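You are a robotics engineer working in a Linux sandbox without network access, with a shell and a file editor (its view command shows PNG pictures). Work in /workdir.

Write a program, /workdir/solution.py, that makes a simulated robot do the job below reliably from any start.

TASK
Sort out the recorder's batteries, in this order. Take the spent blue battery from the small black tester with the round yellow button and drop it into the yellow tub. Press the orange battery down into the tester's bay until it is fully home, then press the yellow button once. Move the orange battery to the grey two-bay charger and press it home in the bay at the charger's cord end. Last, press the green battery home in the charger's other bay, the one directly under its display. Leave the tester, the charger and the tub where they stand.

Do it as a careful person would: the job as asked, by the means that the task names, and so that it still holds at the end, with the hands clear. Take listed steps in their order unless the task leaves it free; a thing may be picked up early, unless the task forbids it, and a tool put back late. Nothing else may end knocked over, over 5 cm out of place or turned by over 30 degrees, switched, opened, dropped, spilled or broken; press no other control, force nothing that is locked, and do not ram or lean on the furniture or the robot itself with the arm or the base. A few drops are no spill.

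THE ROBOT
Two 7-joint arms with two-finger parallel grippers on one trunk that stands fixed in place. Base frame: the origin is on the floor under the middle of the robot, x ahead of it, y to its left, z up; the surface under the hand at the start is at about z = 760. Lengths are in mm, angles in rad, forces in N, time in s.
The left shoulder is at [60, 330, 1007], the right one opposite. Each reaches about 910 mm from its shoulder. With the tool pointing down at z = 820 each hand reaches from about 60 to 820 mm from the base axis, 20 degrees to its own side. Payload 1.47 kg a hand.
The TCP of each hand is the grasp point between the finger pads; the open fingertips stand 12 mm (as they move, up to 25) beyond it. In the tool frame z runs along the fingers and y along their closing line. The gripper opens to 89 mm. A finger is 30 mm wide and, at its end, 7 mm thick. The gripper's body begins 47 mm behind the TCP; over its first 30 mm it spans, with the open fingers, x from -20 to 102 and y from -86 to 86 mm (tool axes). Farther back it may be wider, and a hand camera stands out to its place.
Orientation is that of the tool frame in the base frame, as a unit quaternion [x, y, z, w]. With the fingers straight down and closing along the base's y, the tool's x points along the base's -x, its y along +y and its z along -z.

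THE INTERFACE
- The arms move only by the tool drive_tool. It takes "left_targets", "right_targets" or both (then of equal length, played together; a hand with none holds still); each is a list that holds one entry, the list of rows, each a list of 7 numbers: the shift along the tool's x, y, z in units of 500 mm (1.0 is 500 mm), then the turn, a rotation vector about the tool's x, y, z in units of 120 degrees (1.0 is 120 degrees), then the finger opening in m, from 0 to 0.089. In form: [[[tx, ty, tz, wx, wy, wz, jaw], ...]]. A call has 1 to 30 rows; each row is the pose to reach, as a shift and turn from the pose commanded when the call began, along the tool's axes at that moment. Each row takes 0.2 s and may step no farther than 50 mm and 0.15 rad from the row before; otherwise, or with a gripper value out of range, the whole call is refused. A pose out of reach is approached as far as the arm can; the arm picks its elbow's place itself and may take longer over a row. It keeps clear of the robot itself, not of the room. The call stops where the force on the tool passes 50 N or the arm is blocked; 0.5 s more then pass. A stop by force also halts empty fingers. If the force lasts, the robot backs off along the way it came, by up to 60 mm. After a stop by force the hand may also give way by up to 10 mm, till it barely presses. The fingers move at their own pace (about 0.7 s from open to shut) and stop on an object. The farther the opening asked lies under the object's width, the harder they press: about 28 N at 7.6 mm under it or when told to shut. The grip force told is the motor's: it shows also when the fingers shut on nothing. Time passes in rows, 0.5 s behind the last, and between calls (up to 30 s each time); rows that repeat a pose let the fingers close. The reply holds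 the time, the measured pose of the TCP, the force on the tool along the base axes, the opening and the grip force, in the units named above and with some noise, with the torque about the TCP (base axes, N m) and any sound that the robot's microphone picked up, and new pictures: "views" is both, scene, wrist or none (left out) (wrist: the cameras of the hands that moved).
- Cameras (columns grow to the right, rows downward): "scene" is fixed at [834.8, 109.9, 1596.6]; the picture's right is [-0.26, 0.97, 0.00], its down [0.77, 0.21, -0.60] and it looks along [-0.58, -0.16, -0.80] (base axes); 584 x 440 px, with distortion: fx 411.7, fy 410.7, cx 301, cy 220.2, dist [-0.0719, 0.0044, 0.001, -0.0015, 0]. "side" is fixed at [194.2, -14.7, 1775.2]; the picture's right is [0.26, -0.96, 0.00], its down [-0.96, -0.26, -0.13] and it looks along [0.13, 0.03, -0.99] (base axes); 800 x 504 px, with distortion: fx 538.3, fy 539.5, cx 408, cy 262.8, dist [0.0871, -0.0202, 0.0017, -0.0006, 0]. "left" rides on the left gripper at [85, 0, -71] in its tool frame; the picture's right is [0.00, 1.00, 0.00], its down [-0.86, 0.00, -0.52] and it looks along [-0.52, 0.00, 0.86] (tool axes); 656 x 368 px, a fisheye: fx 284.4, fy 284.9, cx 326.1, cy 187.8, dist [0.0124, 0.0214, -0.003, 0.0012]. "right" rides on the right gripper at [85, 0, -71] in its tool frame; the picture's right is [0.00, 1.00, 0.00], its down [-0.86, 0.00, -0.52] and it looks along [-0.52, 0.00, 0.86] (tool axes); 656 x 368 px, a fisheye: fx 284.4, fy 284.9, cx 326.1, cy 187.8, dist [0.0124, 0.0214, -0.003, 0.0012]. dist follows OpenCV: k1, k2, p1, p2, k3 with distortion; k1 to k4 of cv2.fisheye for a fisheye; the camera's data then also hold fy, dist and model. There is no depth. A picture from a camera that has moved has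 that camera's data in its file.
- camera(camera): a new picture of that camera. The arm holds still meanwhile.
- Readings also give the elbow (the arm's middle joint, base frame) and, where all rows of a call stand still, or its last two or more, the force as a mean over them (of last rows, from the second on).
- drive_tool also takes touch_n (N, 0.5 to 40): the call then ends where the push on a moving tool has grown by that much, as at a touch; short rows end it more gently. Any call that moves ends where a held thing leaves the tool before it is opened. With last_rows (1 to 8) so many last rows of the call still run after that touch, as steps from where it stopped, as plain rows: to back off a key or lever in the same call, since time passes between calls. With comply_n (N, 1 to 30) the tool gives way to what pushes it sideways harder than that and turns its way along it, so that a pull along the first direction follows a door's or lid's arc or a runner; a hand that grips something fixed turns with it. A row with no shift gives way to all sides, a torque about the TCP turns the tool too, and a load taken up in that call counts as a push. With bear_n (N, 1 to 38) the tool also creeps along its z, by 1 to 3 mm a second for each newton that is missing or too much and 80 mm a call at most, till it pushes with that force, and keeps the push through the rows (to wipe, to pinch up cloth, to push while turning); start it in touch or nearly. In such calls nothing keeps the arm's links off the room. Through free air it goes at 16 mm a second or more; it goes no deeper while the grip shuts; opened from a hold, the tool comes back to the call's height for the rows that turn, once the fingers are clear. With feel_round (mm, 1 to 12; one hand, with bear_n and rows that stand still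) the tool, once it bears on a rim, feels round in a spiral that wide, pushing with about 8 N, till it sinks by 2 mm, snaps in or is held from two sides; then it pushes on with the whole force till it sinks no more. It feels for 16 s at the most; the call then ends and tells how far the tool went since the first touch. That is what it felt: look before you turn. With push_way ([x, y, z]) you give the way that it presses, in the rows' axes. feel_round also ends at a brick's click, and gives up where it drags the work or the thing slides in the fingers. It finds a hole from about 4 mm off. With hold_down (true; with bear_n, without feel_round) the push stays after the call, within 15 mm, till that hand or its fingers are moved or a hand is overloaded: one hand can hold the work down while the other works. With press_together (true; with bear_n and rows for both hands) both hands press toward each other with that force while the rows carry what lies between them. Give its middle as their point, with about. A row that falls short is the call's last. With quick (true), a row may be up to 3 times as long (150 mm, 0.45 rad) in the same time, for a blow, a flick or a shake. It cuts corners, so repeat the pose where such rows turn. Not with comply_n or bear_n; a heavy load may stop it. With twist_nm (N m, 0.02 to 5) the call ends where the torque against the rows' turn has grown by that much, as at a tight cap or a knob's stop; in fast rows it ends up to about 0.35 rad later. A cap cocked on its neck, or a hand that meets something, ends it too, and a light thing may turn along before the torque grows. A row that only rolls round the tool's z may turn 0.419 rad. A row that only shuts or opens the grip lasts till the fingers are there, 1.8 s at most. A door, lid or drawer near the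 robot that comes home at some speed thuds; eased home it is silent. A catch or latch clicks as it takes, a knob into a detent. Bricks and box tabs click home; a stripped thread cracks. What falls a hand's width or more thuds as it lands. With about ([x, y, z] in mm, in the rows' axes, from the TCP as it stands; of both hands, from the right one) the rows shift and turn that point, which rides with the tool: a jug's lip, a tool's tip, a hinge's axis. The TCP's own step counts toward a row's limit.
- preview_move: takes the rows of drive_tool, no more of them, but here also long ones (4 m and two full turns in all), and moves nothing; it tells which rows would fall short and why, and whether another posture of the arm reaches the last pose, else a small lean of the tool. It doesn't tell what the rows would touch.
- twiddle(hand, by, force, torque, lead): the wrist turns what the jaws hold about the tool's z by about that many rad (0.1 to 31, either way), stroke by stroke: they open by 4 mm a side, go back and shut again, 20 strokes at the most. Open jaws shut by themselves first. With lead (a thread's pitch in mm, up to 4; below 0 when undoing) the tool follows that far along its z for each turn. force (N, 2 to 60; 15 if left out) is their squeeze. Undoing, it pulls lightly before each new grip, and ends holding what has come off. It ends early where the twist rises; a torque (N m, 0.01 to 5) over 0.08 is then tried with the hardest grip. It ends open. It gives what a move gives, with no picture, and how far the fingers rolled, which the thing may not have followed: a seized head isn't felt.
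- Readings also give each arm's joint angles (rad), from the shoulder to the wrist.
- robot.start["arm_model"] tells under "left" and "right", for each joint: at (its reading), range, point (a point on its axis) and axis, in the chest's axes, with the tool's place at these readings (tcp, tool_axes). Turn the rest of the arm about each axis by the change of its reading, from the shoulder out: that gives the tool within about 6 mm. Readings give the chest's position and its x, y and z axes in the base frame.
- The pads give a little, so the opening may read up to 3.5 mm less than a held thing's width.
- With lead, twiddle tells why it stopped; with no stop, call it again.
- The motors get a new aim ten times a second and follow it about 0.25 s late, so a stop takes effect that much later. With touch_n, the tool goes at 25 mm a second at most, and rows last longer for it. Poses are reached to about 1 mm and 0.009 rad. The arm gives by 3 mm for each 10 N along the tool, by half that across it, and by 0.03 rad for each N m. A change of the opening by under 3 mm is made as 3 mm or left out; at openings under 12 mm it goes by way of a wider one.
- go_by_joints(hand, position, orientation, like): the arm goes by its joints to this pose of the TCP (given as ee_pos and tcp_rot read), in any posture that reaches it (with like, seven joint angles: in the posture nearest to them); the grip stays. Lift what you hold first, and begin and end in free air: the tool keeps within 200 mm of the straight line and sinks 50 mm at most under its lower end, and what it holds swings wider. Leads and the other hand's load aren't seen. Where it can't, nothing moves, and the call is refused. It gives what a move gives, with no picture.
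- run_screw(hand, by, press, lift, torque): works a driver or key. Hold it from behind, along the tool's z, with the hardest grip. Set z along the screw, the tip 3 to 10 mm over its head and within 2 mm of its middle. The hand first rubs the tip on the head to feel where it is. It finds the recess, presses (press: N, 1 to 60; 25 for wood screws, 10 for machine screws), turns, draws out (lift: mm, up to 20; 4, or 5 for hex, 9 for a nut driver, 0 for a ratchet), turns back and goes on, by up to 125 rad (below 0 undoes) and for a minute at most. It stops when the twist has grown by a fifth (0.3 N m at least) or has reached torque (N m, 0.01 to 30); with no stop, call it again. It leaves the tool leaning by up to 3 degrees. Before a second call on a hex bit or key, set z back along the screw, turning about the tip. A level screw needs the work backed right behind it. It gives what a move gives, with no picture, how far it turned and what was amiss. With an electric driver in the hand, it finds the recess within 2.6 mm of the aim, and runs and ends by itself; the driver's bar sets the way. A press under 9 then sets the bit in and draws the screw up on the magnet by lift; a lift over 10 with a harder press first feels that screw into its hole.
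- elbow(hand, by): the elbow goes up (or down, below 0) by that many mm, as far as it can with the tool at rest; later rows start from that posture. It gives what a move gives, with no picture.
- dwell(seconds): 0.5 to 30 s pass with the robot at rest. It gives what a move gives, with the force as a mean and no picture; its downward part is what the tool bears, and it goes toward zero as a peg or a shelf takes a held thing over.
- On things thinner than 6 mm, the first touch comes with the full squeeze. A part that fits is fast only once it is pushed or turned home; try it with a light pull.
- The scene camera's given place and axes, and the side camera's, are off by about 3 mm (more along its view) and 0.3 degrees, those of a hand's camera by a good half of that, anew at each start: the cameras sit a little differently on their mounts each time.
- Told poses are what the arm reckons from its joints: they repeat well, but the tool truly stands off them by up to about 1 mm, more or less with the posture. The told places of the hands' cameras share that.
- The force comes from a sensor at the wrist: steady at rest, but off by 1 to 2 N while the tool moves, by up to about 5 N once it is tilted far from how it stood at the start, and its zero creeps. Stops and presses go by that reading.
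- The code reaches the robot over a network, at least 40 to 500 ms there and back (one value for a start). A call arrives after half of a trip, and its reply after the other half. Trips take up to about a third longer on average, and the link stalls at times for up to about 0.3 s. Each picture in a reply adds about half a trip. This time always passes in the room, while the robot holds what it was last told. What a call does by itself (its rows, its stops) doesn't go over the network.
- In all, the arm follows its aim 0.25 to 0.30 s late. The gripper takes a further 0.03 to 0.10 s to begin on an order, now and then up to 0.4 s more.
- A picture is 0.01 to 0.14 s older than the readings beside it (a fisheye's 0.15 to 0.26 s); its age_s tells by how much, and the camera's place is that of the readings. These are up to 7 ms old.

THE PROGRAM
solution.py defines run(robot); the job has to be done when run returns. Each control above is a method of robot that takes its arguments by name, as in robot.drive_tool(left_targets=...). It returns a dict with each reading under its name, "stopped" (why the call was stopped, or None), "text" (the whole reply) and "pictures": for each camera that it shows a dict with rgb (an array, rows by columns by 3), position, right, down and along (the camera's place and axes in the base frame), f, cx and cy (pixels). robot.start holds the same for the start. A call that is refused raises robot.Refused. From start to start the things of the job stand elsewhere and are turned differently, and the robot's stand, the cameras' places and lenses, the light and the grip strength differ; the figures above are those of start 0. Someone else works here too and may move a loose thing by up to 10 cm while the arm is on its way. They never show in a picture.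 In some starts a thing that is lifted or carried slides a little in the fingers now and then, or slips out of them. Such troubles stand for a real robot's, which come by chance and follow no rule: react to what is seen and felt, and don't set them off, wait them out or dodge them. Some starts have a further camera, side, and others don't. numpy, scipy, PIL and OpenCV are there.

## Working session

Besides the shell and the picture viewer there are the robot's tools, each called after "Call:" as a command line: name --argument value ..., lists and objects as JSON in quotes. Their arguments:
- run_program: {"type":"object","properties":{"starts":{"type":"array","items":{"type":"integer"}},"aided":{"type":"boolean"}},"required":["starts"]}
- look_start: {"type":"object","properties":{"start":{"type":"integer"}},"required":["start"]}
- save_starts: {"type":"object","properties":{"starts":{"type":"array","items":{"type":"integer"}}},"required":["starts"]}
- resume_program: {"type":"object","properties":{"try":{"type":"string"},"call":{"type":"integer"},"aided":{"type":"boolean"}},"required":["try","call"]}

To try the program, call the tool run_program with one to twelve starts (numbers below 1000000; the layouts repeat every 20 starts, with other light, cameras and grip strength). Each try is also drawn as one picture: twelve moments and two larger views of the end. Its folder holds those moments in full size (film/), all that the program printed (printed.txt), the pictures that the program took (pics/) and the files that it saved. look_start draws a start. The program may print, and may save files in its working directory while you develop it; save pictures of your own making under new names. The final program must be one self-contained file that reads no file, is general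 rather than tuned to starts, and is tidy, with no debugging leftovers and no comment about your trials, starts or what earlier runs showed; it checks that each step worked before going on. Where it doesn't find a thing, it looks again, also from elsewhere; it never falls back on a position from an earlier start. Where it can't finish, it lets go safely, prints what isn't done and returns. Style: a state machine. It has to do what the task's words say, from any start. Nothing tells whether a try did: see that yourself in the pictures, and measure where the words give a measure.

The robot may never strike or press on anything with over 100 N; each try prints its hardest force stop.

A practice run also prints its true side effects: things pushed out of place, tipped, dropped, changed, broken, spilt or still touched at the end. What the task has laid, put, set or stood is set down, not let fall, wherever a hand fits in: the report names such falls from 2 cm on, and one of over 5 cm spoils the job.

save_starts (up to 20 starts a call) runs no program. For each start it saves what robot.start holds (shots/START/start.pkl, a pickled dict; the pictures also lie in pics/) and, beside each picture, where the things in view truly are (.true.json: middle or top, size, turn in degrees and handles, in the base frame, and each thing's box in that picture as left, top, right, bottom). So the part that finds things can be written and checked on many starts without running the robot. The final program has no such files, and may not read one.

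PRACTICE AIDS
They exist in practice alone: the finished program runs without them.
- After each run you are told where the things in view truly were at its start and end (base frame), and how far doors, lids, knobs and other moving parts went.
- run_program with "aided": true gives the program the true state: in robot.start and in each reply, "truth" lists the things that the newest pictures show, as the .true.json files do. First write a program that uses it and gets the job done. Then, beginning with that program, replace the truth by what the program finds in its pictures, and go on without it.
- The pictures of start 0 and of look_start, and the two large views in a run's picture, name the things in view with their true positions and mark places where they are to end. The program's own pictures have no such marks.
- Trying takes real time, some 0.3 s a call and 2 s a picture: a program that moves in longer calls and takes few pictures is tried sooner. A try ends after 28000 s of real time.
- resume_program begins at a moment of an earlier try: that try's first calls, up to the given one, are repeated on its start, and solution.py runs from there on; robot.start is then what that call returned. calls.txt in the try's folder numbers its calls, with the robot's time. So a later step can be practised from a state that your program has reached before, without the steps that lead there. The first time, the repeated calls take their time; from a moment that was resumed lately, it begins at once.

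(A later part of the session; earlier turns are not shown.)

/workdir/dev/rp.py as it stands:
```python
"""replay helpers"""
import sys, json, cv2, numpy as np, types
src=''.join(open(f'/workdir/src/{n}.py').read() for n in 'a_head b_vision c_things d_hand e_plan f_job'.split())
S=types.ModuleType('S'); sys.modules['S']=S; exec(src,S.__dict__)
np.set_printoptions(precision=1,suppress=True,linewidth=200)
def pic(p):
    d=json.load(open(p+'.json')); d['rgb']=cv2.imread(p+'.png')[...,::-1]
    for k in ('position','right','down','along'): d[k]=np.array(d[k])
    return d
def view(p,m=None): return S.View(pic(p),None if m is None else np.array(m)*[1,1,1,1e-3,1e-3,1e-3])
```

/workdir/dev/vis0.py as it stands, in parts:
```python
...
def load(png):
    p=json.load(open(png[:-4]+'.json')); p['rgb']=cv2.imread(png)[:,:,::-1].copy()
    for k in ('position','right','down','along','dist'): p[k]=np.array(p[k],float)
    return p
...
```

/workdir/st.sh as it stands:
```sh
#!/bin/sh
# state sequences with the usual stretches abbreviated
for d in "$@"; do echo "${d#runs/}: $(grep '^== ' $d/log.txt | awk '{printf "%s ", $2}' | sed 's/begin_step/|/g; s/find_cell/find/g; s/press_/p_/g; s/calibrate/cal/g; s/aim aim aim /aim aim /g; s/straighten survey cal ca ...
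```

Call:
run_program --starts '[80,81,82,83,84,85]'

```text
start 80: the program ran to its end; ended at 341 s after 193 calls; force stops 0; side effects: none; picture: runs/034_start80/film.png
truly, at the start (base frame, mm): alkaline battery middle [519.0, -90.0, 779.0], turned 90.0 degrees; used battery tub middle [295.0, -41.0, 803.0], turned 96.0 degrees; rechargeable battery middle [438.0, -125.0, 767.0], turned 150.0 degrees; tester bay top [519.0, -90.0, 771.0], turned 90.0 degrees; test key middle [549.0, -69.0, 781.0], slid to -0.0 (shut 0.0, open 1.0); rear charger bay top [437.0, 48.0, 777.0], turned 94.0 degrees; rechargeable battery middle [585.0, 117.0, 767.0], turned -24.0 degrees; front charger bay top [459.0, 50.0, 777.0], turned 94.0 degrees; battery charger plug middle [287.0, 112.0, 828.0], turned 90.0 degrees; card backup drive plug middle [287.0, 208.0, 828.0], turned 90.0 degrees; headphones middle [371.0, -250.0, 800.0], turned 90.0 degrees; battery charger cord middle [344.0, 81.0, 768.0]; battery charger middle [465.0, 50.0, 773.0], turned 94.0 degrees; card backup drive cord middle [350.0, 232.0, 768.0]; copy key middle [504.0, 248.0, 792.0], slid to -0.0 (shut 0.0, open 1.0); battery tester middle [540.0, -90.0, 770.0], turned 90.0 degrees
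truly, at the end (base frame, mm): alkaline battery middle [293.0, -41.0, 771.0], turned 131.0 degrees; used battery tub middle [294.0, -40.0, 803.0], turned 96.0 degrees; rechargeable battery middle [437.0, 47.0, 785.0], turned 94.0 degrees; tester bay top [516.0, -89.0, 771.0], turned 91.0 degrees; test key middle [546.0, -67.0, 781.0], slid to -0.0 (shut 0.0, open 1.0); rear charger bay top [437.0, 47.0, 777.0], turned 94.0 degrees; rechargeable battery middle [459.0, 48.0, 785.0], turned 94.0 degrees; front charger bay top [459.0, 49.0, 777.0], turned 94.0 degrees; card backup drive plug middle [287.0, 208.0, 828.0], turned 90.0 degrees; headphones middle [371.0, -250.0, 800.0], turned 90.0 degrees; card backup drive cord middle [350.0, 232.0, 768.0]; headphone cable middle [379.0, -469.0, 762.0]; copy key middle [504.0, 248.0, 792.0], slid to -0.0 (shut 0.0, open 1.0); card backup drive middle [480.0, 250.0, 776.0], turned 85.0 degrees; battery charger plug middle [287.0, 112.0, 828.0], turned 90.0 degrees; headphone plug middle [496.0, -540.0, 764.0], turned 90.0 degrees
truly, parts that move: test key slides from 0 (shut) to 1 (open) mm: -0 at the start, -0 to 0.8 on the way, -0 at the end; copy key slides from 0 (shut) to 1 (open) mm: -0 at the start, -0 to -0 on the way, -0 at the end
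The job is done.

start 81: the program ran to its end; ended at 332 s after 186 calls; force stops 0; side effects: none; picture: runs/034_start81/film.png
truly, at the start (base frame, mm): alkaline battery middle [519.0, -190.0, 779.0], turned 90.0 degrees; used battery tub middle [324.0, -133.0, 803.0], turned 103.0 degrees; rechargeable battery middle [421.0, -221.0, 767.0], turned 49.0 degrees; tester bay top [519.0, -190.0, 771.0], turned 90.0 degrees; test key middle [549.0, -169.0, 781.0], slid to -0.0 (shut 0.0, open 1.0); rear charger bay top [437.0, -52.0, 777.0], turned 94.0 degrees; rechargeable battery middle [524.0, 20.0, 767.0], turned 20.0 degrees; front charger bay top [459.0, -50.0, 777.0], turned 94.0 degrees; battery charger plug middle [287.0, 12.0, 828.0], turned 90.0 degrees; headphones middle [371.0, -350.0, 800.0], turned 90.0 degrees; card backup drive plug middle [287.0, 108.0, 828.0], turned 90.0 degrees; battery tester middle [540.0, -190.0, 770.0], turned 90.0 degrees; battery charger cord middle [344.0, -19.0, 768.0]; card backup drive cord middle [350.0, 132.0, 768.0]; battery charger middle [465.0, -50.0, 773.0], turned 94.0 degrees; copy key middle [504.0, 148.0, 792.0], slid to -0.0 (shut 0.0, open 1.0)
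truly, at the end (base frame, mm): alkaline battery middle [323.0, -136.0, 771.0], turned 130.0 degrees; used battery tub middle [324.0, -133.0, 803.0], turned 103.0 degrees; rechargeable battery middle [439.0, -51.0, 785.0], turned 94.0 degrees; tester bay top [519.0, -187.0, 771.0], turned 89.0 degrees; test key middle [550.0, -166.0, 781.0], slid to -0.0 (shut 0.0, open 1.0); rear charger bay top [438.0, -50.0, 777.0], turned 94.0 degrees; rechargeable battery middle [461.0, -49.0, 785.0], turned 94.0 degrees; front charger bay top [460.0, -48.0, 777.0], turned 94.0 degrees; headphones middle [371.0, -350.0, 800.0], turned 90.0 degrees; card backup drive plug middle [287.0, 108.0, 828.0], turned 90.0 degrees; card backup drive cord middle [350.0, 132.0, 768.0]; headphone cable middle [379.0, -569.0, 762.0]; card backup drive middle [480.0, 150.0, 776.0], turned 85.0 degrees; copy key middle [504.0, 148.0, 792.0], slid to -0.0 (shut 0.0, open 1.0); battery tester middle [540.0, -187.0, 770.0], turned 89.0 degrees; battery charger plug middle [287.0, 12.0, 828.0], turned 90.0 degrees
truly, parts that move: test key slides from 0 (shut) to 1 (open) mm: -0 at the start, -0 to 0.8 on the way, -0 at the end; copy key slides from 0 (shut) to 1 (open) mm: -0 at the start, -0 to -0 on the way, -0 at the end; power switch slides from 0 (shut) to 9 (open) mm: 0 at the start, 0 to 0 on the way, 0 at the end
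The job is done.

start 82: the program ran to its end; ended at 404 s after 197 calls; force stops 0; side effects: none; picture: runs/034_start82/film.png
truly, at the start (base frame, mm): alkaline battery middle [469.0, -190.0, 779.0], turned 90.0 degrees; used battery tub middle [261.0, -136.0, 803.0], turned -121.0 degrees; rechargeable battery middle [390.0, -242.0, 767.0], turned -28.0 degrees; tester bay top [469.0, -190.0, 771.0], turned 90.0 degrees; test key middle [499.0, -169.0, 781.0], slid to -0.0 (shut 0.0, open 1.0); rear charger bay top [387.0, -52.0, 777.0], turned 94.0 degrees; rechargeable battery middle [469.0, 31.0, 767.0], turned -80.0 degrees; front charger bay top [409.0, -50.0, 777.0], turned 94.0 degrees; headphones middle [321.0, -350.0, 800.0], turned 90.0 degrees; card backup drive plug middle [237.0, 108.0, 828.0], turned 90.0 degrees; battery charger plug middle [237.0, 12.0, 828.0], turned 90.0 degrees; battery tester middle [490.0, -190.0, 770.0], turned 90.0 degrees; copy key middle [454.0, 148.0, 792.0], slid to -0.0 (shut 0.0, open 1.0); card backup drive middle [430.0, 150.0, 776.0], turned 85.0 degrees; battery charger middle [415.0, -50.0, 773.0], turned 94.0 degrees; card backup drive cord middle [300.0, 132.0, 768.0]
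truly, at the end (base frame, mm): alkaline battery middle [260.0, -137.0, 771.0], turned 131.0 degrees; used battery tub middle [261.0, -136.0, 803.0], turned -121.0 degrees; rechargeable battery middle [389.0, -50.0, 785.0], turned 94.0 degrees; tester bay top [468.0, -189.0, 771.0], turned 90.0 degrees; test key middle [499.0, -168.0, 781.0], slid to -0.0 (shut 0.0, open 1.0); rear charger bay top [389.0, -49.0, 777.0], turned 94.0 degrees; rechargeable battery middle [410.0, -48.0, 785.0], turned 94.0 degrees; front charger bay top [411.0, -48.0, 777.0], turned 94.0 degrees; headphones middle [321.0, -350.0, 800.0], turned 90.0 degrees; card backup drive plug middle [237.0, 108.0, 828.0], turned 90.0 degrees; copy key middle [454.0, 148.0, 792.0], slid to -0.0 (shut 0.0, open 1.0); card backup drive middle [430.0, 150.0, 776.0], turned 85.0 degrees; card backup drive cord middle [300.0, 132.0, 768.0]; battery tester middle [489.0, -189.0, 770.0], turned 90.0 degrees; headphone cable middle [329.0, -569.0, 762.0]; battery tray middle [580.0, 250.0, 767.0], turned 90.0 degrees
truly, parts that move: test key slides from 0 (shut) to 1 (open) mm: -0 at the start, -0 to 1 on the way, -0 at the end; copy key slides from 0 (shut) to 1 (open) mm: -0 at the start, -0 to -0 on the way, -0 at the end; power switch slides from 0 (shut) to 9 (open) mm: 0 at the start, 0 to 0 on the way, 0 at the end
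The job is done.

start 83: the program ran to its end; ended at 333 s after 204 calls; force stops 0; side effects: none; picture: runs/034_start83/film.png
truly, at the start (base frame, mm): alkaline battery middle [569.0, -140.0, 779.0], turned 90.0 degrees; used battery tub middle [354.0, -149.0, 803.0], turned -165.0 degrees; rechargeable battery middle [484.0, -91.0, 767.0], turned -6.0 degrees; tester bay top [569.0, -140.0, 771.0], turned 90.0 degrees; test key middle [599.0, -119.0, 781.0], slid to -0.0 (shut 0.0, open 1.0); rear charger bay top [487.0, -2.0, 777.0], turned 94.0 degrees; rechargeable battery middle [718.0, 120.0, 767.0], turned 8.0 degrees; front charger bay top [509.0, 0.0, 777.0], turned 94.0 degrees; battery charger plug middle [337.0, 62.0, 828.0], turned 90.0 degrees; card backup drive plug middle [337.0, 158.0, 828.0], turned 90.0 degrees; battery charger cord middle [394.0, 31.0, 768.0]; card backup drive cord middle [400.0, 182.0, 768.0]; battery charger middle [515.0, 0.0, 773.0], turned 94.0 degrees; copy key middle [554.0, 198.0, 792.0], slid to -0.0 (shut 0.0, open 1.0); card backup drive middle [530.0, 200.0, 776.0], turned 85.0 degrees; headphones middle [421.0, -300.0, 800.0], turned 90.0 degrees
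truly, at the end (base frame, mm): alkaline battery middle [412.0, -120.0, 771.0], turned 110.0 degrees; used battery tub middle [416.0, -124.0, 803.0], turned -165.0 degrees; rechargeable battery middle [487.0, -2.0, 785.0], turned 94.0 degrees; tester bay top [567.0, -141.0, 771.0], turned 89.0 degrees; test key middle [598.0, -120.0, 781.0], slid to -0.0 (shut 0.0, open 1.0); rear charger bay top [487.0, -2.0, 777.0], turned 94.0 degrees; rechargeable battery middle [510.0, -1.0, 785.0], turned 94.0 degrees; front charger bay top [509.0, 0.0, 777.0], turned 94.0 degrees; headphones middle [421.0, -300.0, 800.0], turned 90.0 degrees; card backup drive plug middle [337.0, 158.0, 828.0], turned 90.0 degrees; card backup drive cord middle [400.0, 182.0, 768.0]; headphone cable middle [429.0, -519.0, 762.0]; battery charger plug middle [337.0, 62.0, 828.0], turned 90.0 degrees; card backup drive middle [530.0, 200.0, 776.0], turned 85.0 degrees; copy key middle [554.0, 198.0, 792.0], slid to -0.0 (shut 0.0, open 1.0); headphone plug middle [546.0, -590.0, 764.0], turned 90.0 degrees
truly, parts that move: test key slides from 0 (shut) to 1 (open) mm: -0 at the start, -0 to 1.1 on the way, -0 at the end; copy key slides from 0 (shut) to 1 (open) mm: -0 at the start, -0 to -0 on the way, -0 at the end; desk stand clutch turns from 0 (shut) to 120 (open) degrees: 0 at the start, 0 to 0 on the way, 0 at the end; desk stand column slides from 0 (shut) to 65 (open) mm: -0 at the start, -0 to -0 on the way, -0 at the end; red wing screw turns from 0 (shut) to 120 (open) degrees: 0 at the start, 0 to 0 on the way, 0 at the end
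The job is done.

start 84: the program ran to its end; ended at 303 s after 183 calls; force stops 0; side effects: none; picture: runs/034_start84/film.png
truly, at the start (base frame, mm): alkaline battery middle [469.0, -140.0, 779.0], turned 90.0 degrees; used battery tub middle [240.0, -134.0, 803.0], turned -40.0 degrees; rechargeable battery middle [350.0, -109.0, 767.0], turned 131.0 degrees; tester bay top [469.0, -140.0, 771.0], turned 90.0 degrees; test key middle [499.0, -119.0, 781.0], slid to -0.0 (shut 0.0, open 1.0); rear charger bay top [387.0, -2.0, 777.0], turned 94.0 degrees; rechargeable battery middle [456.0, 100.0, 767.0], turned -174.0 degrees; front charger bay top [409.0, 0.0, 777.0], turned 94.0 degrees; battery charger plug middle [237.0, 62.0, 828.0], turned 90.0 degrees; card backup drive plug middle [237.0, 158.0, 828.0], turned 90.0 degrees; headphones middle [321.0, -300.0, 800.0], turned 90.0 degrees; copy key middle [454.0, 198.0, 792.0], slid to -0.0 (shut 0.0, open 1.0); battery charger middle [415.0, 0.0, 773.0], turned 94.0 degrees; card backup drive middle [430.0, 200.0, 776.0], turned 85.0 degrees; battery charger cord middle [294.0, 31.0, 768.0]; card backup drive cord middle [300.0, 182.0, 768.0]
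truly, at the end (base frame, mm): alkaline battery middle [249.0, -144.0, 771.0], turned 129.0 degrees; used battery tub middle [240.0, -134.0, 803.0], turned -40.0 degrees; rechargeable battery middle [388.0, -3.0, 785.0], turned 95.0 degrees; tester bay top [470.0, -138.0, 771.0], turned 92.0 degrees; test key middle [499.0, -116.0, 781.0], slid to -0.0 (shut 0.0, open 1.0); rear charger bay top [388.0, -3.0, 777.0], turned 94.0 degrees; rechargeable battery middle [409.0, -1.0, 785.0], turned 94.0 degrees; front charger bay top [410.0, -2.0, 777.0], turned 94.0 degrees; headphones middle [321.0, -300.0, 800.0], turned 90.0 degrees; card backup drive plug middle [237.0, 158.0, 828.0], turned 90.0 degrees; copy key middle [454.0, 198.0, 792.0], slid to -0.0 (shut 0.0, open 1.0); card backup drive middle [430.0, 200.0, 776.0], turned 85.0 degrees; card backup drive cord middle [300.0, 182.0, 768.0]; headphone cable middle [329.0, -519.0, 762.0]; battery charger plug middle [237.0, 62.0, 828.0], turned 90.0 degrees; battery tray middle [580.0, 300.0, 767.0], turned 90.0 degrees
truly, parts that move: test key slides from 0 (shut) to 1 (open) mm: -0 at the start, -0 to 1 on the way, -0 at the end; copy key slides from 0 (shut) to 1 (open) mm: -0 at the start, -0 to -0 on the way, -0 at the end
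The job is done.

start 85: the program ran to its end; ended at 325 s after 224 calls; force stops 0; side effects: none; picture: runs/034_start85/film.png
truly, at the start (base frame, mm): alkaline battery middle [519.0, -140.0, 779.0], turned 90.0 degrees; used battery tub middle [276.0, -147.0, 803.0], turned 167.0 degrees; rechargeable battery middle [394.0, -148.0, 767.0], turned 27.0 degrees; tester bay top [519.0, -140.0, 771.0], turned 90.0 degrees; test key middle [549.0, -119.0, 781.0], slid to -0.0 (shut 0.0, open 1.0); rear charger bay top [437.0, -2.0, 777.0], turned 94.0 degrees; rechargeable battery middle [585.0, 44.0, 767.0], turned 66.0 degrees; front charger bay top [459.0, 0.0, 777.0], turned 94.0 degrees; headphones middle [371.0, -300.0, 800.0], turned 90.0 degrees; battery charger plug middle [287.0, 62.0, 828.0], turned 90.0 degrees; card backup drive plug middle [287.0, 158.0, 828.0], turned 90.0 degrees; battery charger cord middle [344.0, 31.0, 768.0]; card backup drive cord middle [350.0, 182.0, 768.0]; copy key middle [504.0, 198.0, 792.0], slid to -0.0 (shut 0.0, open 1.0); battery charger middle [465.0, 0.0, 773.0], turned 94.0 degrees; card backup drive middle [480.0, 200.0, 776.0], turned 85.0 degrees
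truly, at the end (base frame, mm): alkaline battery middle [519.0, -140.0, 779.0], turned 90.0 degrees; used battery tub middle [276.0, -147.0, 803.0], turned 167.0 degrees; rechargeable battery middle [394.0, -148.0, 767.0], turned 27.0 degrees; tester bay top [519.0, -140.0, 771.0], turned 90.0 degrees; test key middle [549.0, -119.0, 781.0], slid to -0.0 (shut 0.0, open 1.0); rear charger bay top [437.0, -2.0, 777.0], turned 94.0 degrees; rechargeable battery middle [585.0, 44.0, 767.0], turned 66.0 degrees; front charger bay top [459.0, 0.0, 777.0], turned 94.0 degrees; headphones middle [371.0, -300.0, 800.0], turned 90.0 degrees; card backup drive plug middle [287.0, 158.0, 828.0], turned 90.0 degrees; card backup drive cord middle [350.0, 182.0, 768.0]; headphone cable middle [379.0, -519.0, 762.0]; copy key middle [504.0, 198.0, 792.0], slid to -0.0 (shut 0.0, open 1.0); card backup drive middle [480.0, 200.0, 776.0], turned 85.0 degrees; battery charger plug middle [287.0, 62.0, 828.0], turned 90.0 degrees; headphone plug middle [496.0, -590.0, 764.0], turned 90.0 degrees
truly, parts that move: test key slides from 0 (shut) to 1 (open) mm: -0 at the start, -0 to -0 on the way, -0 at the end; copy key slides from 0 (shut) to 1 (open) mm: -0 at the start, -0 to -0 on the way, -0 at the end; rail clamp slides from -35 (shut) to 135 (open) mm: -0 at the start, -0 to -0 on the way, -0 at the end; red wing screw turns from 0 (shut) to 120 (open) degrees: 0 at the start, 0 to 0 on the way, 0 at the end; card flap turns from 0 (shut) to 140 (open) degrees: -0 at the start, -0 to -0 on the way, -0 at the end; level rocker turns from 0 (shut) to 8 (open) degrees: -0 at the start, -0 to -0 on the way, -0 at the end; lock wheel turns from 0 (shut) to 180 (open) degrees: -0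 at the start, -0 to -0 on the way, -0 at the end; desk stand clutch turns from 0 (shut) to 120 (open) degrees: 0 at the start, 0 to 0 on the way, 0 at the end
SURVEY: the tester is not to be seen
SURVEY: the tester is not to be seen
SURVEY: the tester is not to be seen
SURVEY: the tester is not to be seen
Not done: drop the blue battery into the tub.
Not done: press the orange battery home in the tester.
Not done: press the yellow button once.
Not done: press the orange battery home at the cord end.
Not done: press the green battery home under the display.
```

```bash
cd /workdir && ./st.sh runs/034_*; grep -E 'see tester|see charger|^==' runs/034_start85/log.txt | head -50 | cut -c1-220; ls runs/034_start85/pics | head -20
```

```text
034_start80: S|T|I|K|I|I|F  0.75 0.34  clicks 1 ins 5 
034_start81: S|T|I|K|I|I|F  0.31 0.46  clicks 1 ins 3 
034_start82: S|T|I|K|I| find aim aim grasp set_asideI|F  0.25 0.15  clicks 1 ins 3 
034_start83: S|T| find aim aim grasp set_asideI|K|I|I|F  0.95 0.43  clicks 1 ins 3 
034_start84: S|T|I|K|I|I|F  0.50 0.26  clicks 1 ins 3 
034_start85: straighten survey recover survey recover survey recover survey give_up   clicks 0 ins 0 
== straighten t=0 right todo=5
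== survey t=4 right todo=5
   see charger 450 0.9s [466.5   1.  786.9] 93.8 s1.23 u0.94; [224.6 135.  788.2] -179.6 s0.67 u0.45;
   see charger 450 0.6s [548.5  35.5 787.4] 65.6 s0.56 u0.32; [ 634.  -480.9  785.8] 146.1 s0.55 u0.23;
   see charger 450 0.8s [462.9  -1.4 787.8] 93.6 s1.23 u1.00; [494.2 183.9 788.7] -115.4 s0.85 u0.29;
   see charger 450 1.4s [465.6   4.2 787.3] 94.0 s1.22 u1.00; [748.6   9.7 787. ] 144.9 s0.65 u0.49;
   see charger 110.0 0.3s [ 528.5 -159.6  784.5] 118.3 s0.66 u0.27; [ 536.5 -144.1  789.5] -115.1 s0.32 u0.29;
   see charger 450 0.5s [ 566.7 -135.7  787.9] -50.1 s0.84 u0.32; [ 535.2 -286.2  787.5] -94.7 s0.38 u0.33;
   see charger 450 0.8s [466.5   1.  786.9] 93.8 s1.23 u0.93; [225.2 134.6 788.3] -179.6 s0.64 u0.46;
   see charger 450 1.1s [465.7   4.3 787.1] 93.9 s1.22 u1.00; [745.4  10.7 787. ] 137.8 s0.82 u0.38;
   see charger 110.0 0.4s [ 526.8 -158.   784.4] 113.4 s0.43 u0.32; [509.5   6.4 786. ] -49.1 s-0.18 u0.26;
   see charger 110.0 0.4s [675.6  27.9 786.2] -29.7 s0.76 u0.46; [677.6  38.2 789.7] -154.2 s0.83 u0.42;
   see charger 450 0.5s [ 470.3 -328.5  786.8] -162.2 s0.79 u0.29; [ 485.5 -216.4  785.2] -29.3 s0.82 u0.26;
   see charger 450 0.6s [617.9 117.9 787.1] -47.7 s0.58 u0.17; [589.9 185.3 783.8] -7.0 s0.33 u0.26;
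   see charger 450 0.5s [ 473.1 -232.3  787.3] 180.0 s0.72 u0.29; [ 538.7 -486.2  787.1] -67.6 s0.66 u0.14;
   see charger 450 0.8s [245.3  95.3 789.7] 150.2 s1.15 u0.43; [209.5 199.8 787.4] -70.1 s0.77 u0.35;
   see charger 110.0 0.3s [278.2  12.9 783.7] 110.2 s0.72 u0.17; [322.8  86.5 784.3] -64.5 s0.74 u0.15;
   see charger 450 0.5s [ 739.  -501.6  786. ] -153.5 s0.79 u0.33; [ 685.4 -452.   786.6] -88.3 s0.40 u0.32;
   see charger 450 0.6s [462.5  -1.2 788.3] 93.4 s1.23 u0.93; [487.  192.  783.4] -115.8 s1.14 u0.26;
   see charger 110.0 0.3s [464.1  -0.4 788.5] 93.8 s1.21 u1.00; [464.1  -0.4 788.4] 93.8 s1.21 u1.00;
   see tester 450 0.5s [ 541.1 -139.   780.8] 89.6 s1.23 u1.00; [291.6 102.  780.5] -26.7 s0.31 u0.30;
   see tester 450 0.4s [ 541.1 -143.5  780.4] 89.9 s0.39 u1.00; [270.6 -15.7 781.2] 5.7 s0.27 u0.42;
   see tester 450 0.4s [ 538.8 -143.1  780.4] 90.5 s1.15 u1.00; [ 406.3 -351.8  780.3] -170.0 s0.29 u0.30;
   see tester 450 0.7s [ 540.6 -135.6  780.1] 89.6 s1.03 u1.00; [448.9 171.3 780.7] -84.6 s0.34 u0.43;
   see tester 110.0 0.2s [ 537.4 -138.2  779.2] 90.0 s0.35 u1.00; [ 537.4 -138.2  779.2] 90.0 s0.35 u1.00;
   see tester 450 0.3s [ 538.1 -137.8  779. ] 89.9 s0.36 u1.00; [ 438.3 -263.9  780.7] -66.2 s0.28 u0.68;
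   see tester 110.0 0.3s [ 537.3 -138.2  779.5] 89.9 s0.36 u1.00; [ 537.4 -138.2  779.3] 89.9 s0.36 u1.00;
   see tester 450 0.5s [ 541.  -139.   780.7] 89.7 s1.23 u1.00; [291.6 101.9 780.5] -26.8 s0.37 u0.30;
   see tester 450 0.7s [ 540.6 -135.7  780.2] 89.6 s1.03 u1.00; [ 536.8 -434.7  780.8] 88.2 s0.32 u0.27;
   see tester 110.0 0.2s [ 537.5 -138.2  779.4] 90.0 s0.36 u1.00; [ 537.5 -138.2  779.4] 90.0 s0.36 u1.00;
   see tester 450 0.4s [ 537.5 -138.1  780.6] 89.8 s0.39 u1.00; [598.1 120.8 780.1] 42.6 s0.24 u0.38;
   see tester 110.0 0.2s [ 537.8 -138.4  779.4] 90.0 s0.37 u1.00; [ 537.8 -138.4  779.4] 90.0 s0.37 u1.00;
   see tester 450 0.3s [ 538.3 -137.4  780.4] 90.1 s0.44 u1.00; [658.2 -25.4 779.4] -178.6 s0.21 u0.57;
   see tester 110.0 0.2s [ 537.4 -138.2  779.5] 90.0 s0.36 u1.00; [ 537.4 -138.2  779.5] 90.0 s0.36 u1.00;
   see tester 450 0.4s [ 537.4 -138.8  780.2] 89.9 s0.37 u1.00; [ 406.2 -350.1  780.8] -165.0 s0.46 u0.30;
   see tester 110.0 0.3s [ 537.7 -138.3  779.2] 90.0 s0.37 u1.00; [ 537.7 -138.3  779.1] 89.9 s0.37 u1.00;
   see tester 450 0.4s [ 308.2 -337.4  780.2] -63.3 s0.18 u0.48; [ 398.3 -250.8  780.8] -183.1 s0.19 u0.37;
   see tester 450 0.4s [522.7 155.  781.4] -107.5 s0.12 u0.45; [422.3 180.5 781.5] -147.8 s0.06 u0.28;
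   see tester 450 0.5s [392.5 399.8 781.1] -35.2 s0.12 u0.28; [272.4 234.5 781. ] 1.1 s0.11 u0.22;
== recover t=138 left todo=5
== survey t=141 left todo=5
   see tester 450 0.5s [ 541.1 -139.   780.8] 89.6 s1.23 u1.00; [291.6 102.  780.5] -26.7 s0.31 u0.30;
   see tester 450 0.4s [ 541.1 -143.5  780.4] 89.9 s0.39 u1.00; [270.6 -15.7 781.2] 5.7 s0.27 u0.42;
   see tester 450 0.4s [ 538.8 -143.1  780.4] 90.5 s1.15 u1.00; [ 406.3 -351.8  780.3] -170.0 s0.29 u0.30;
   see tester 450 0.7s [ 540.6 -135.6  780.1] 89.6 s1.03 u1.00; [448.9 171.3 780.7] -84.6 s0.34 u0.43;
   see tester 110.0 0.3s [ 537.4 -138.2  779.5] 89.9 s0.34 u1.00; [ 537.4 -138.2  779.5] 89.9 s0.34 u1.00;
   see tester 450 0.4s [ 538.  -137.8  778.7] 90.0 s0.36 u1.00; [ 421.6 -401.5  780. ] -128.1 s0.31 u0.65;
   see tester 110.0 0.2s [ 537.4 -138.2  779.3] 90.0 s0.36 u1.00; [ 537.4 -138.2  779.5] 90.0 s0.36 u1.00;
   see tester 450 0.5s [ 541.  -139.   780.7] 89.7 s1.23 u1.00; [292.2 102.  780.5] -26.1 s0.29 u0.30;
   see tester 450 0.7s [ 540.6 -135.7  780.2] 89.6 s0.99 u1.00; [ 538.9 -435.5  781. ] 88.0 s0.40 u0.40;
000_left.json
000_left.png
000_right.json
000_right.png
000_scene.json
000_scene.png
000_side.json
000_side.png
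007_right.json
007_right.png
010_right.json
010_right.png
013_scene.json
013_scene.png
014_side.json
014_side.png
018_right.json
018_right.png
022_right.json
022_right.png
```

View /workdir/runs/034_start85/pics/007_right.png

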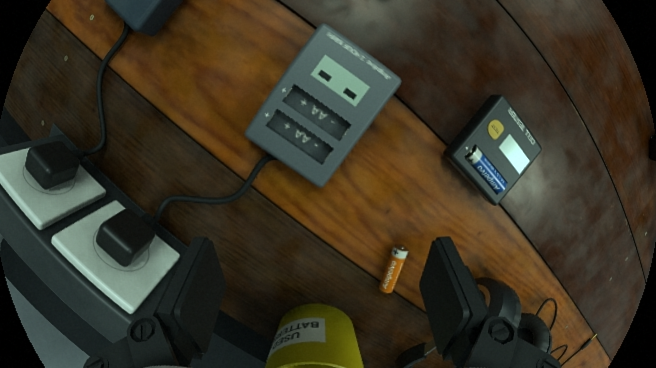

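View /workdir/runs/034_start85/pics/000_scene.png

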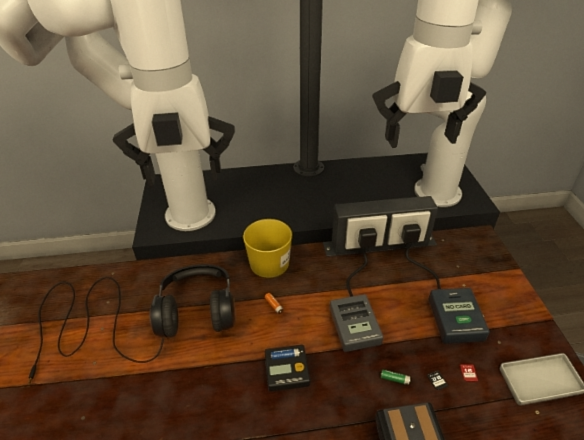

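```bash
cd /workdir && ls shots | wc -l; ls shots | tr '\n' ' '; ls dev; ls shots/0 shots/0/pics; grep -n "WHITE" src/*.py | cut -c1-140
```

```text
20
0 1 10 11 12 13 14 15 16 17 18 19 2 3 4 5 6 7 8 9 afterkey.py
crowd.py
debug.py
ds.py
e1.py
e2.py
e3.py
e4.py
e5.py
e6.py
e7.py
e8.py
faults.py
key2.py
keysum.py
keytest.py
kin.py
lib0.py
lib1.py
mont.py
rp.py
sub.py
t2.py
t3.py
t4.py
t5.py
t6.py
t_cell.py
t_fit.py
t_held.py
t_marg.py
t_moved.py
t_rank.py
t_search.py
t_tub.py
vis0.py
shots/0:
pics
start.pkl

shots/0/pics:
000_left.json
000_left.png
000_left.true.json
000_right.json
000_right.png
000_right.true.json
000_scene.json
000_scene.png
000_scene.true.json
000_side.json
000_side.png
000_side.true.json
src/b_vision.py:194:WHITE = np.array([0.13, 0.2])
src/b_vision.py:218:            & (np.linalg.norm(tone(plan) - WHITE, axis=2) < 0.65))
src/c_things.py:98:                      (0.45 - np.linalg.norm(tone(colours[3:].mean(0)) - WHITE, axis=1)) / 0.2,
src/c_things.py:99:                      (0.55 - np.linalg.norm(tone(colours[:2].mean(0)) - WHITE, axis=1)) / 0.2])
src/c_things.py:126:        grey = np.linalg.norm(tone(case) - WHITE, axis=2)
src/c_things.py:162:                      ((tone(sleeve) - WHITE) @ self.hue).min(0) / 0.2,
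src/c_things.py:164:                      (0.55 - np.linalg.norm(tone(cap) - WHITE, axis=1)) / 0.25,
```

Call:
save_starts --starts '[85,1001,1002,1003,1004,1005,1006,1007,1008,1009,1010,1011,1012,1013,1014,1015,1016,1017,1018,1019]'

```text
shots/85: start.pkl, pics/000_scene.true.json, pics/000_right.true.json, pics/000_left.true.json, pics/000_side.true.json
shots/1001: start.pkl, pics/000_scene.true.json, pics/000_right.true.json, pics/000_left.true.json, pics/000_side.true.json
shots/1002: start.pkl, pics/000_scene.true.json, pics/000_right.true.json, pics/000_left.true.json, pics/000_side.true.json
shots/1003: start.pkl, pics/000_scene.true.json, pics/000_right.true.json, pics/000_left.true.json, pics/000_side.true.json
shots/1004: start.pkl, pics/000_scene.true.json, pics/000_right.true.json, pics/000_left.true.json, pics/000_side.true.json
shots/1005: start.pkl, pics/000_scene.true.json, pics/000_right.true.json, pics/000_left.true.json, pics/000_side.true.json
shots/1006: start.pkl, pics/000_scene.true.json, pics/000_right.true.json, pics/000_left.true.json, pics/000_side.true.json
shots/1007: start.pkl, pics/000_scene.true.json, pics/000_right.true.json, pics/000_left.true.json, pics/000_side.true.json
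shots/1008: start.pkl, pics/000_scene.true.json, pics/000_right.true.json, pics/000_left.true.json, pics/000_side.true.json
shots/1009: start.pkl, pics/000_scene.true.json, pics/000_right.true.json, pics/000_left.true.json, pics/000_side.true.json
shots/1010: start.pkl, pics/000_scene.true.json, pics/000_right.true.json, pics/000_left.true.json, pics/000_side.true.json
shots/1011: start.pkl, pics/000_scene.true.json, pics/000_right.true.json, pics/000_left.true.json, pics/000_side.true.json
shots/1012: start.pkl, pics/000_scene.true.json, pics/000_right.true.json, pics/000_left.true.json, pics/000_side.true.json
shots/1013: start.pkl, pics/000_scene.true.json, pics/000_right.true.json, pics/000_left.true.json, pics/000_side.true.json
shots/1014: start.pkl, pics/000_scene.true.json, pics/000_right.true.json, pics/000_left.true.json, pics/000_side.true.json
shots/1015: start.pkl, pics/000_scene.true.json, pics/000_right.true.json, pics/000_left.true.json, pics/000_side.true.json
shots/1016: start.pkl, pics/000_scene.true.json, pics/000_right.true.json, pics/000_left.true.json, pics/000_side.true.json
shots/1017: start.pkl, pics/000_scene.true.json, pics/000_right.true.json, pics/000_left.true.json, pics/000_side.true.json
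shots/1018: start.pkl, pics/000_scene.true.json, pics/000_right.true.json, pics/000_left.true.json, pics/000_side.true.json
shots/1019: start.pkl, pics/000_scene.true.json, pics/000_right.true.json, pics/000_left.true.json, pics/000_side.true.json
```

Call:
save_starts --starts '[1020,1021,1022,1023,1024,1025,1026,1027,1028,1029,1030,1031,1032,1033,1034,1035,1036,1037,1038,1039]'

```text
shots/1020: start.pkl, pics/000_scene.true.json, pics/000_right.true.json, pics/000_left.true.json, pics/000_side.true.json
shots/1021: start.pkl, pics/000_scene.true.json, pics/000_right.true.json, pics/000_left.true.json, pics/000_side.true.json
shots/1022: start.pkl, pics/000_scene.true.json, pics/000_right.true.json, pics/000_left.true.json, pics/000_side.true.json
shots/1023: start.pkl, pics/000_scene.true.json, pics/000_right.true.json, pics/000_left.true.json, pics/000_side.true.json
shots/1024: start.pkl, pics/000_scene.true.json, pics/000_right.true.json, pics/000_left.true.json, pics/000_side.true.json
shots/1025: start.pkl, pics/000_scene.true.json, pics/000_right.true.json, pics/000_left.true.json, pics/000_side.true.json
shots/1026: start.pkl, pics/000_scene.true.json, pics/000_right.true.json, pics/000_left.true.json, pics/000_side.true.json
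shots/1027: start.pkl, pics/000_scene.true.json, pics/000_right.true.json, pics/000_left.true.json, pics/000_side.true.json
shots/1028: start.pkl, pics/000_scene.true.json, pics/000_right.true.json, pics/000_left.true.json, pics/000_side.true.json
shots/1029: start.pkl, pics/000_scene.true.json, pics/000_right.true.json, pics/000_left.true.json, pics/000_side.true.json
shots/1030: start.pkl, pics/000_scene.true.json, pics/000_right.true.json, pics/000_left.true.json, pics/000_side.true.json
shots/1031: start.pkl, pics/000_scene.true.json, pics/000_right.true.json, pics/000_left.true.json, pics/000_side.true.json
shots/1032: start.pkl, pics/000_scene.true.json, pics/000_right.true.json, pics/000_left.true.json, pics/000_side.true.json
shots/1033: start.pkl, pics/000_scene.true.json, pics/000_right.true.json, pics/000_left.true.json, pics/000_side.true.json
shots/1034: start.pkl, pics/000_scene.true.json, pics/000_right.true.json, pics/000_left.true.json, pics/000_side.true.json
shots/1035: start.pkl, pics/000_scene.true.json, pics/000_right.true.json, pics/000_left.true.json, pics/000_side.true.json
shots/1036: start.pkl, pics/000_scene.true.json, pics/000_right.true.json, pics/000_left.true.json, pics/000_side.true.json
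shots/1037: start.pkl, pics/000_scene.true.json, pics/000_right.true.json, pics/000_left.true.json, pics/000_side.true.json
shots/1038: start.pkl, pics/000_scene.true.json, pics/000_right.true.json, pics/000_left.true.json, pics/000_side.true.json
shots/1039: start.pkl, pics/000_scene.true.json, pics/000_right.true.json, pics/000_left.true.json, pics/000_side.true.json
```

Call:
save_starts --starts '[1040,1041,1042,1043,1044,1045,1046,1047,1048,1049,1050,1051,1052,1053,1054,1055,1056,1057,1058,1059]'

```text
shots/1040: start.pkl, pics/000_scene.true.json, pics/000_right.true.json, pics/000_left.true.json, pics/000_side.true.json
shots/1041: start.pkl, pics/000_scene.true.json, pics/000_right.true.json, pics/000_left.true.json, pics/000_side.true.json
shots/1042: start.pkl, pics/000_scene.true.json, pics/000_right.true.json, pics/000_left.true.json, pics/000_side.true.json
shots/1043: start.pkl, pics/000_scene.true.json, pics/000_right.true.json, pics/000_left.true.json, pics/000_side.true.json
shots/1044: start.pkl, pics/000_scene.true.json, pics/000_right.true.json, pics/000_left.true.json, pics/000_side.true.json
shots/1045: start.pkl, pics/000_scene.true.json, pics/000_right.true.json, pics/000_left.true.json, pics/000_side.true.json
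shots/1046: start.pkl, pics/000_scene.true.json, pics/000_right.true.json, pics/000_left.true.json, pics/000_side.true.json
shots/1047: start.pkl, pics/000_scene.true.json, pics/000_right.true.json, pics/000_left.true.json, pics/000_side.true.json
shots/1048: start.pkl, pics/000_scene.true.json, pics/000_right.true.json, pics/000_left.true.json, pics/000_side.true.json
shots/1049: start.pkl, pics/000_scene.true.json, pics/000_right.true.json, pics/000_left.true.json, pics/000_side.true.json
shots/1050: start.pkl, pics/000_scene.true.json, pics/000_right.true.json, pics/000_left.true.json, pics/000_side.true.json
shots/1051: start.pkl, pics/000_scene.true.json, pics/000_right.true.json, pics/000_left.true.json, pics/000_side.true.json
shots/1052: start.pkl, pics/000_scene.true.json, pics/000_right.true.json, pics/000_left.true.json, pics/000_side.true.json
shots/1053: start.pkl, pics/000_scene.true.json, pics/000_right.true.json, pics/000_left.true.json, pics/000_side.true.json
shots/1054: start.pkl, pics/000_scene.true.json, pics/000_right.true.json, pics/000_left.true.json, pics/000_side.true.json
shots/1055: start.pkl, pics/000_scene.true.json, pics/000_right.true.json, pics/000_left.true.json, pics/000_side.true.json
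shots/1056: start.pkl, pics/000_scene.true.json, pics/000_right.true.json, pics/000_left.true.json, pics/000_side.true.json
shots/1057: start.pkl, pics/000_scene.true.json, pics/000_right.true.json, pics/000_left.true.json, pics/000_side.true.json
shots/1058: start.pkl, pics/000_scene.true.json, pics/000_right.true.json, pics/000_left.true.json, pics/000_side.true.json
shots/1059: start.pkl, pics/000_scene.true.json, pics/000_right.true.json, pics/000_left.true.json, pics/000_side.true.json
```

Call:
save_starts --starts '[1060,1061,1062,1063,1064,1065,1066,1067,1068,1069,1070,1071,1072,1073,1074,1075,1076,1077,1078,1079]'

```text
shots/1060: start.pkl, pics/000_scene.true.json, pics/000_right.true.json, pics/000_left.true.json, pics/000_side.true.json
shots/1061: start.pkl, pics/000_scene.true.json, pics/000_right.true.json, pics/000_left.true.json, pics/000_side.true.json
shots/1062: start.pkl, pics/000_scene.true.json, pics/000_right.true.json, pics/000_left.true.json, pics/000_side.true.json
shots/1063: start.pkl, pics/000_scene.true.json, pics/000_right.true.json, pics/000_left.true.json, pics/000_side.true.json
shots/1064: start.pkl, pics/000_scene.true.json, pics/000_right.true.json, pics/000_left.true.json, pics/000_side.true.json
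shots/1065: start.pkl, pics/000_scene.true.json, pics/000_right.true.json, pics/000_left.true.json, pics/000_side.true.json
shots/1066: start.pkl, pics/000_scene.true.json, pics/000_right.true.json, pics/000_left.true.json, pics/000_side.true.json
shots/1067: start.pkl, pics/000_scene.true.json, pics/000_right.true.json, pics/000_left.true.json, pics/000_side.true.json
shots/1068: start.pkl, pics/000_scene.true.json, pics/000_right.true.json, pics/000_left.true.json, pics/000_side.true.json
shots/1069: start.pkl, pics/000_scene.true.json, pics/000_right.true.json, pics/000_left.true.json, pics/000_side.true.json
shots/1070: start.pkl, pics/000_scene.true.json, pics/000_right.true.json, pics/000_left.true.json, pics/000_side.true.json
shots/1071: start.pkl, pics/000_scene.true.json, pics/000_right.true.json, pics/000_left.true.json, pics/000_side.true.json
shots/1072: start.pkl, pics/000_scene.true.json, pics/000_right.true.json, pics/000_left.true.json, pics/000_side.true.json
shots/1073: start.pkl, pics/000_scene.true.json, pics/000_right.true.json, pics/000_left.true.json, pics/000_side.true.json
shots/1074: start.pkl, pics/000_scene.true.json, pics/000_right.true.json, pics/000_left.true.json, pics/000_side.true.json
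shots/1075: start.pkl, pics/000_scene.true.json, pics/000_right.true.json, pics/000_left.true.json, pics/000_side.true.json
shots/1076: start.pkl, pics/000_scene.true.json, pics/000_right.true.json, pics/000_left.true.json, pics/000_side.true.json
shots/1077: start.pkl, pics/000_scene.true.json, pics/000_right.true.json, pics/000_left.true.json, pics/000_side.true.json
shots/1078: start.pkl, pics/000_scene.true.json, pics/000_right.true.json, pics/000_left.true.json, pics/000_side.true.json
shots/1079: start.pkl, pics/000_scene.true.json, pics/000_right.true.json, pics/000_left.true.json, pics/000_side.true.json
```

Call:
save_starts --starts '[1080,1081,1082,1083,1084,1085,1086,1087,1088,1089,1090,1091,1092,1093,1094,1095,1096,1097,1098,1099]'

```text
shots/1080: start.pkl, pics/000_scene.true.json, pics/000_right.true.json, pics/000_left.true.json, pics/000_side.true.json
shots/1081: start.pkl, pics/000_scene.true.json, pics/000_right.true.json, pics/000_left.true.json, pics/000_side.true.json
shots/1082: start.pkl, pics/000_scene.true.json, pics/000_right.true.json, pics/000_left.true.json, pics/000_side.true.json
shots/1083: start.pkl, pics/000_scene.true.json, pics/000_right.true.json, pics/000_left.true.json, pics/000_side.true.json
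shots/1084: start.pkl, pics/000_scene.true.json, pics/000_right.true.json, pics/000_left.true.json, pics/000_side.true.json
shots/1085: start.pkl, pics/000_scene.true.json, pics/000_right.true.json, pics/000_left.true.json, pics/000_side.true.json
shots/1086: start.pkl, pics/000_scene.true.json, pics/000_right.true.json, pics/000_left.true.json, pics/000_side.true.json
shots/1087: start.pkl, pics/000_scene.true.json, pics/000_right.true.json, pics/000_left.true.json, pics/000_side.true.json
shots/1088: start.pkl, pics/000_scene.true.json, pics/000_right.true.json, pics/000_left.true.json, pics/000_side.true.json
shots/1089: start.pkl, pics/000_scene.true.json, pics/000_right.true.json, pics/000_left.true.json, pics/000_side.true.json
shots/1090: start.pkl, pics/000_scene.true.json, pics/000_right.true.json, pics/000_left.true.json, pics/000_side.true.json
shots/1091: start.pkl, pics/000_scene.true.json, pics/000_right.true.json, pics/000_left.true.json, pics/000_side.true.json
shots/1092: start.pkl, pics/000_scene.true.json, pics/000_right.true.json, pics/000_left.true.json, pics/000_side.true.json
shots/1093: start.pkl, pics/000_scene.true.json, pics/000_right.true.json, pics/000_left.true.json, pics/000_side.true.json
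shots/1094: start.pkl, pics/000_scene.true.json, pics/000_right.true.json, pics/000_left.true.json, pics/000_side.true.json
shots/1095: start.pkl, pics/000_scene.true.json, pics/000_right.true.json, pics/000_left.true.json, pics/000_side.true.json
shots/1096: start.pkl, pics/000_scene.true.json, pics/000_right.true.json, pics/000_left.true.json, pics/000_side.true.json
shots/1097: start.pkl, pics/000_scene.true.json, pics/000_right.true.json, pics/000_left.true.json, pics/000_side.true.json
shots/1098: start.pkl, pics/000_scene.true.json, pics/000_right.true.json, pics/000_left.true.json, pics/000_side.true.json
shots/1099: start.pkl, pics/000_scene.true.json, pics/000_right.true.json, pics/000_left.true.json, pics/000_side.true.json
```

```bash
cd /workdir && cat dev/ds.py; echo ------; cat dev/t_marg.py; echo -----; cat dev/t_rank.py; python -c "
import json; print(json.dumps(json.load(open('shots/85/pics/000_right.true.json')))[:1500])"; nproc; ls runs | wc -l
```

```text
import pickle, glob, numpy as np, cv2
def runs():
    out={}
    for f in sorted(glob.glob('/workdir/runs/0[01][09]_start*/data.pkl')):
        s=int(f.split('start')[1].split('/')[0])
        d=pickle.load(open(f,'rb'))
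        for e in d:
            for k in ('position','right','down','along','dist'): e['pic'][k]=np.array(e['pic'][k],float)
        out[s]=d
    return dict(sorted(out.items()))
def mont(ims,cols,out,sc=1.0,labels=None):
    L=[]
    for i,im in enumerate(ims):
        im=np.ascontiguousarray(im[:,:,::-1]) if im.ndim==3 else cv2.cvtColor(im,cv2.COLOR_GRAY2BGR)
        if sc!=1: im=cv2.resize(im,None,fx=sc,fy=sc,interpolation=cv2.INTER_CUBIC)
        if labels: cv2.putText(im,str(labels[i]),(3,14),0,0.5,(0,255,255),1)
        L.append(im)
    h=max(i.shape[0] for i in L); w=max(i.shape[1] for i in L)
    L=[cv2.copyMakeBorder(i,0,h-i.shape[0],0,w-i.shape[1],0) for i in L]
    while len(L)%cols: L.append(L[0]*0)
    cv2.imwrite(out,np.vstack([np.hstack(L[k:k+cols]) for k in range(0,len(L),cols)]))
------
from t_search import *
import t_search as ts
last={}
g0=ts.grade
def g(m): last['m']=np.array(m)[:,0]; return g0(m)
ts.grade=g
import sys
thing={'orange':ORANGE,'green':GREEN,'blue':BLUE}[sys.argv[1]]
M=[];ims=[];labs=[]
for lab,p,T in cases('hand'):
    v=View(p); t=T[thing.name]; z=TABLE+thing.height+(11 if thing is BLUE else 0)
    pose=np.array([*t[:2],z,np.radians(t[2]),0])
    if np.hypot(*(pose[:2]-v.position[:2]))>1.05*(v.position[2]-z): continue
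    f=fit(thing,[v],pose,thing.spread,(5,3,1.5))
    if f.support<.8: continue
    sc=likeness(thing,v,f.pose); M.append(last['m'])
    if sc<0.8:
        print(lab,round(sc,2),last['m'])
        gg=np.stack(np.meshgrid(np.linspace(-45,45,225),np.linspace(25,-25,125),[0]),-1)[:,:,0]
        im=np.nan_to_num(v.sample(placed(f.pose-thing.parallax(f.pose,v),gg))).astype(np.uint8)
        for q in np.vstack(thing.parts): im[int((25-q[1])*2.5),int((q[0]+45)*2.5)]=(0,255,255)
        ims.append(im); labs.append(lab)
print(np.nanpercentile(M,[0,5,25,50],axis=0))
mont(ims[:32],8,'../v/a.png',1,labs)
-----
import sys; sys.path.insert(0,'/workdir/dev')
from rp import *
import glob,pickle,re
rows=[]
for d in sorted(glob.glob('/workdir/runs/01[567]_start*')):
    n=int(d.split('start')[1])%20
    tr={}
    for f in glob.glob(f'/workdir/shots/{n}/pics/*.true.json'):
        tr.update({t['name']:t for t in json.load(open(f))['things']})
    P={}
    for dev,name,bay in ((S.TESTER,'tester bay','bay'),(S.CHARGER,'front charger bay','display bay')):
        b=tr[name]; p=np.r_[b['top'][:2],760+dev.height,np.radians(b['yaw']),0]; p[:3]=S.placed(p,[0,-dev.bays[bay],0]); P[dev]=p
    for f in sorted(glob.glob(d+'/pics/*_right.png')+glob.glob(d+'/pics/*_left.png')):
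        v=view(f[:-4])
        for dev,p in P.items():
            px=v.project(p[None,:3])[0]
            if v.grain(p[:3])>1.0 or not (200<px[0]<450 and 50<px[1]<230): continue
            fits=[]
            for sh in ((0,0),(3,0),(-3,0),(7,0),(-7,0),(11,0),(-11,0),(0,6),(0,-6)):
                g=p.copy(); g[:3]=S.placed(p,[*sh,0]); q=S.fit(dev,[v],g,dev.spread,(4,2.5,1.5))
                fits.append((q.pose,q.support,S.likeness(dev,v,q.pose)))
            rows.append((f,dev.name,p,fits))
pickle.dump(rows,open('/tmp/rank.pkl','wb'))
{"time_s": 0.0, "things": [{"name": "alkaline battery", "centre": [519.0, -140.0, 779.0], "size": [50.0, 14.0, 14.0], "yaw": 90.0, "tilt": 0, "foot_top_z": [771.0, 786.0], "box": [393, 189, 425, 197]}, {"name": "used battery tub", "centre": [276.0, -147.0, 803.0], "size": [100.0, 98.0, 85.0], "yaw": 167.0, "tilt": 0, "foot_top_z": [760.0, 845.0], "box": [384, -21, 493, 83]}, {"name": "rechargeable battery", "centre": [394.0, -148.0, 767.0], "size": [50.0, 14.0, 14.0], "yaw": 27.0, "tilt": 0, "foot_top_z": [760.0, 774.0], "box": [403, 95, 423, 131]}, {"name": "tester bay", "top": [519.0, -140.0, 771.0], "size": [52.0, 16.0], "yaw": 90.0}, {"name": "test key", "centre": [549.0, -119.0, 781.0], "handles": [[549.0, -119.0, 782.0]], "moves": "slides", "axis": [0.0, 0.0, -1.0], "now": -0.0, "shut_open": [0.0, 1.0], "box": [415, 205, 424, 212]}, {"name": "rear charger bay", "top": [437.0, -2.0, 777.0], "size": [52.0, 16.0], "yaw": 94.0}, {"name": "rechargeable battery", "centre": [585.0, 44.0, 767.0], "size": [50.0, 14.0, 14.0], "yaw": 66.0, "tilt": 0, "foot_top_z": [760.0, 774.0], "box": [480, 210, 501, 226]}, {"name": "front charger bay", "top": [459.0, 0.0, 777.0], "size": [52.0, 16.0], "yaw": 94.0}, {"name": "headphones", "centre": [371.0,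 -300.0, 800.0], "size": [152.0, 182.0, 79.0], "yaw": 90.0, "tilt": 0, "foot_top_z": [760.0, 839.0], "box": [245, 29, 365, 169]}, {"name": "battery charger plug", "centre": [287.0, 62.0, 828.0], "size": [36.0, 40.0, 43.0], "yaw": 90.0, "tilt": 
2
122
```

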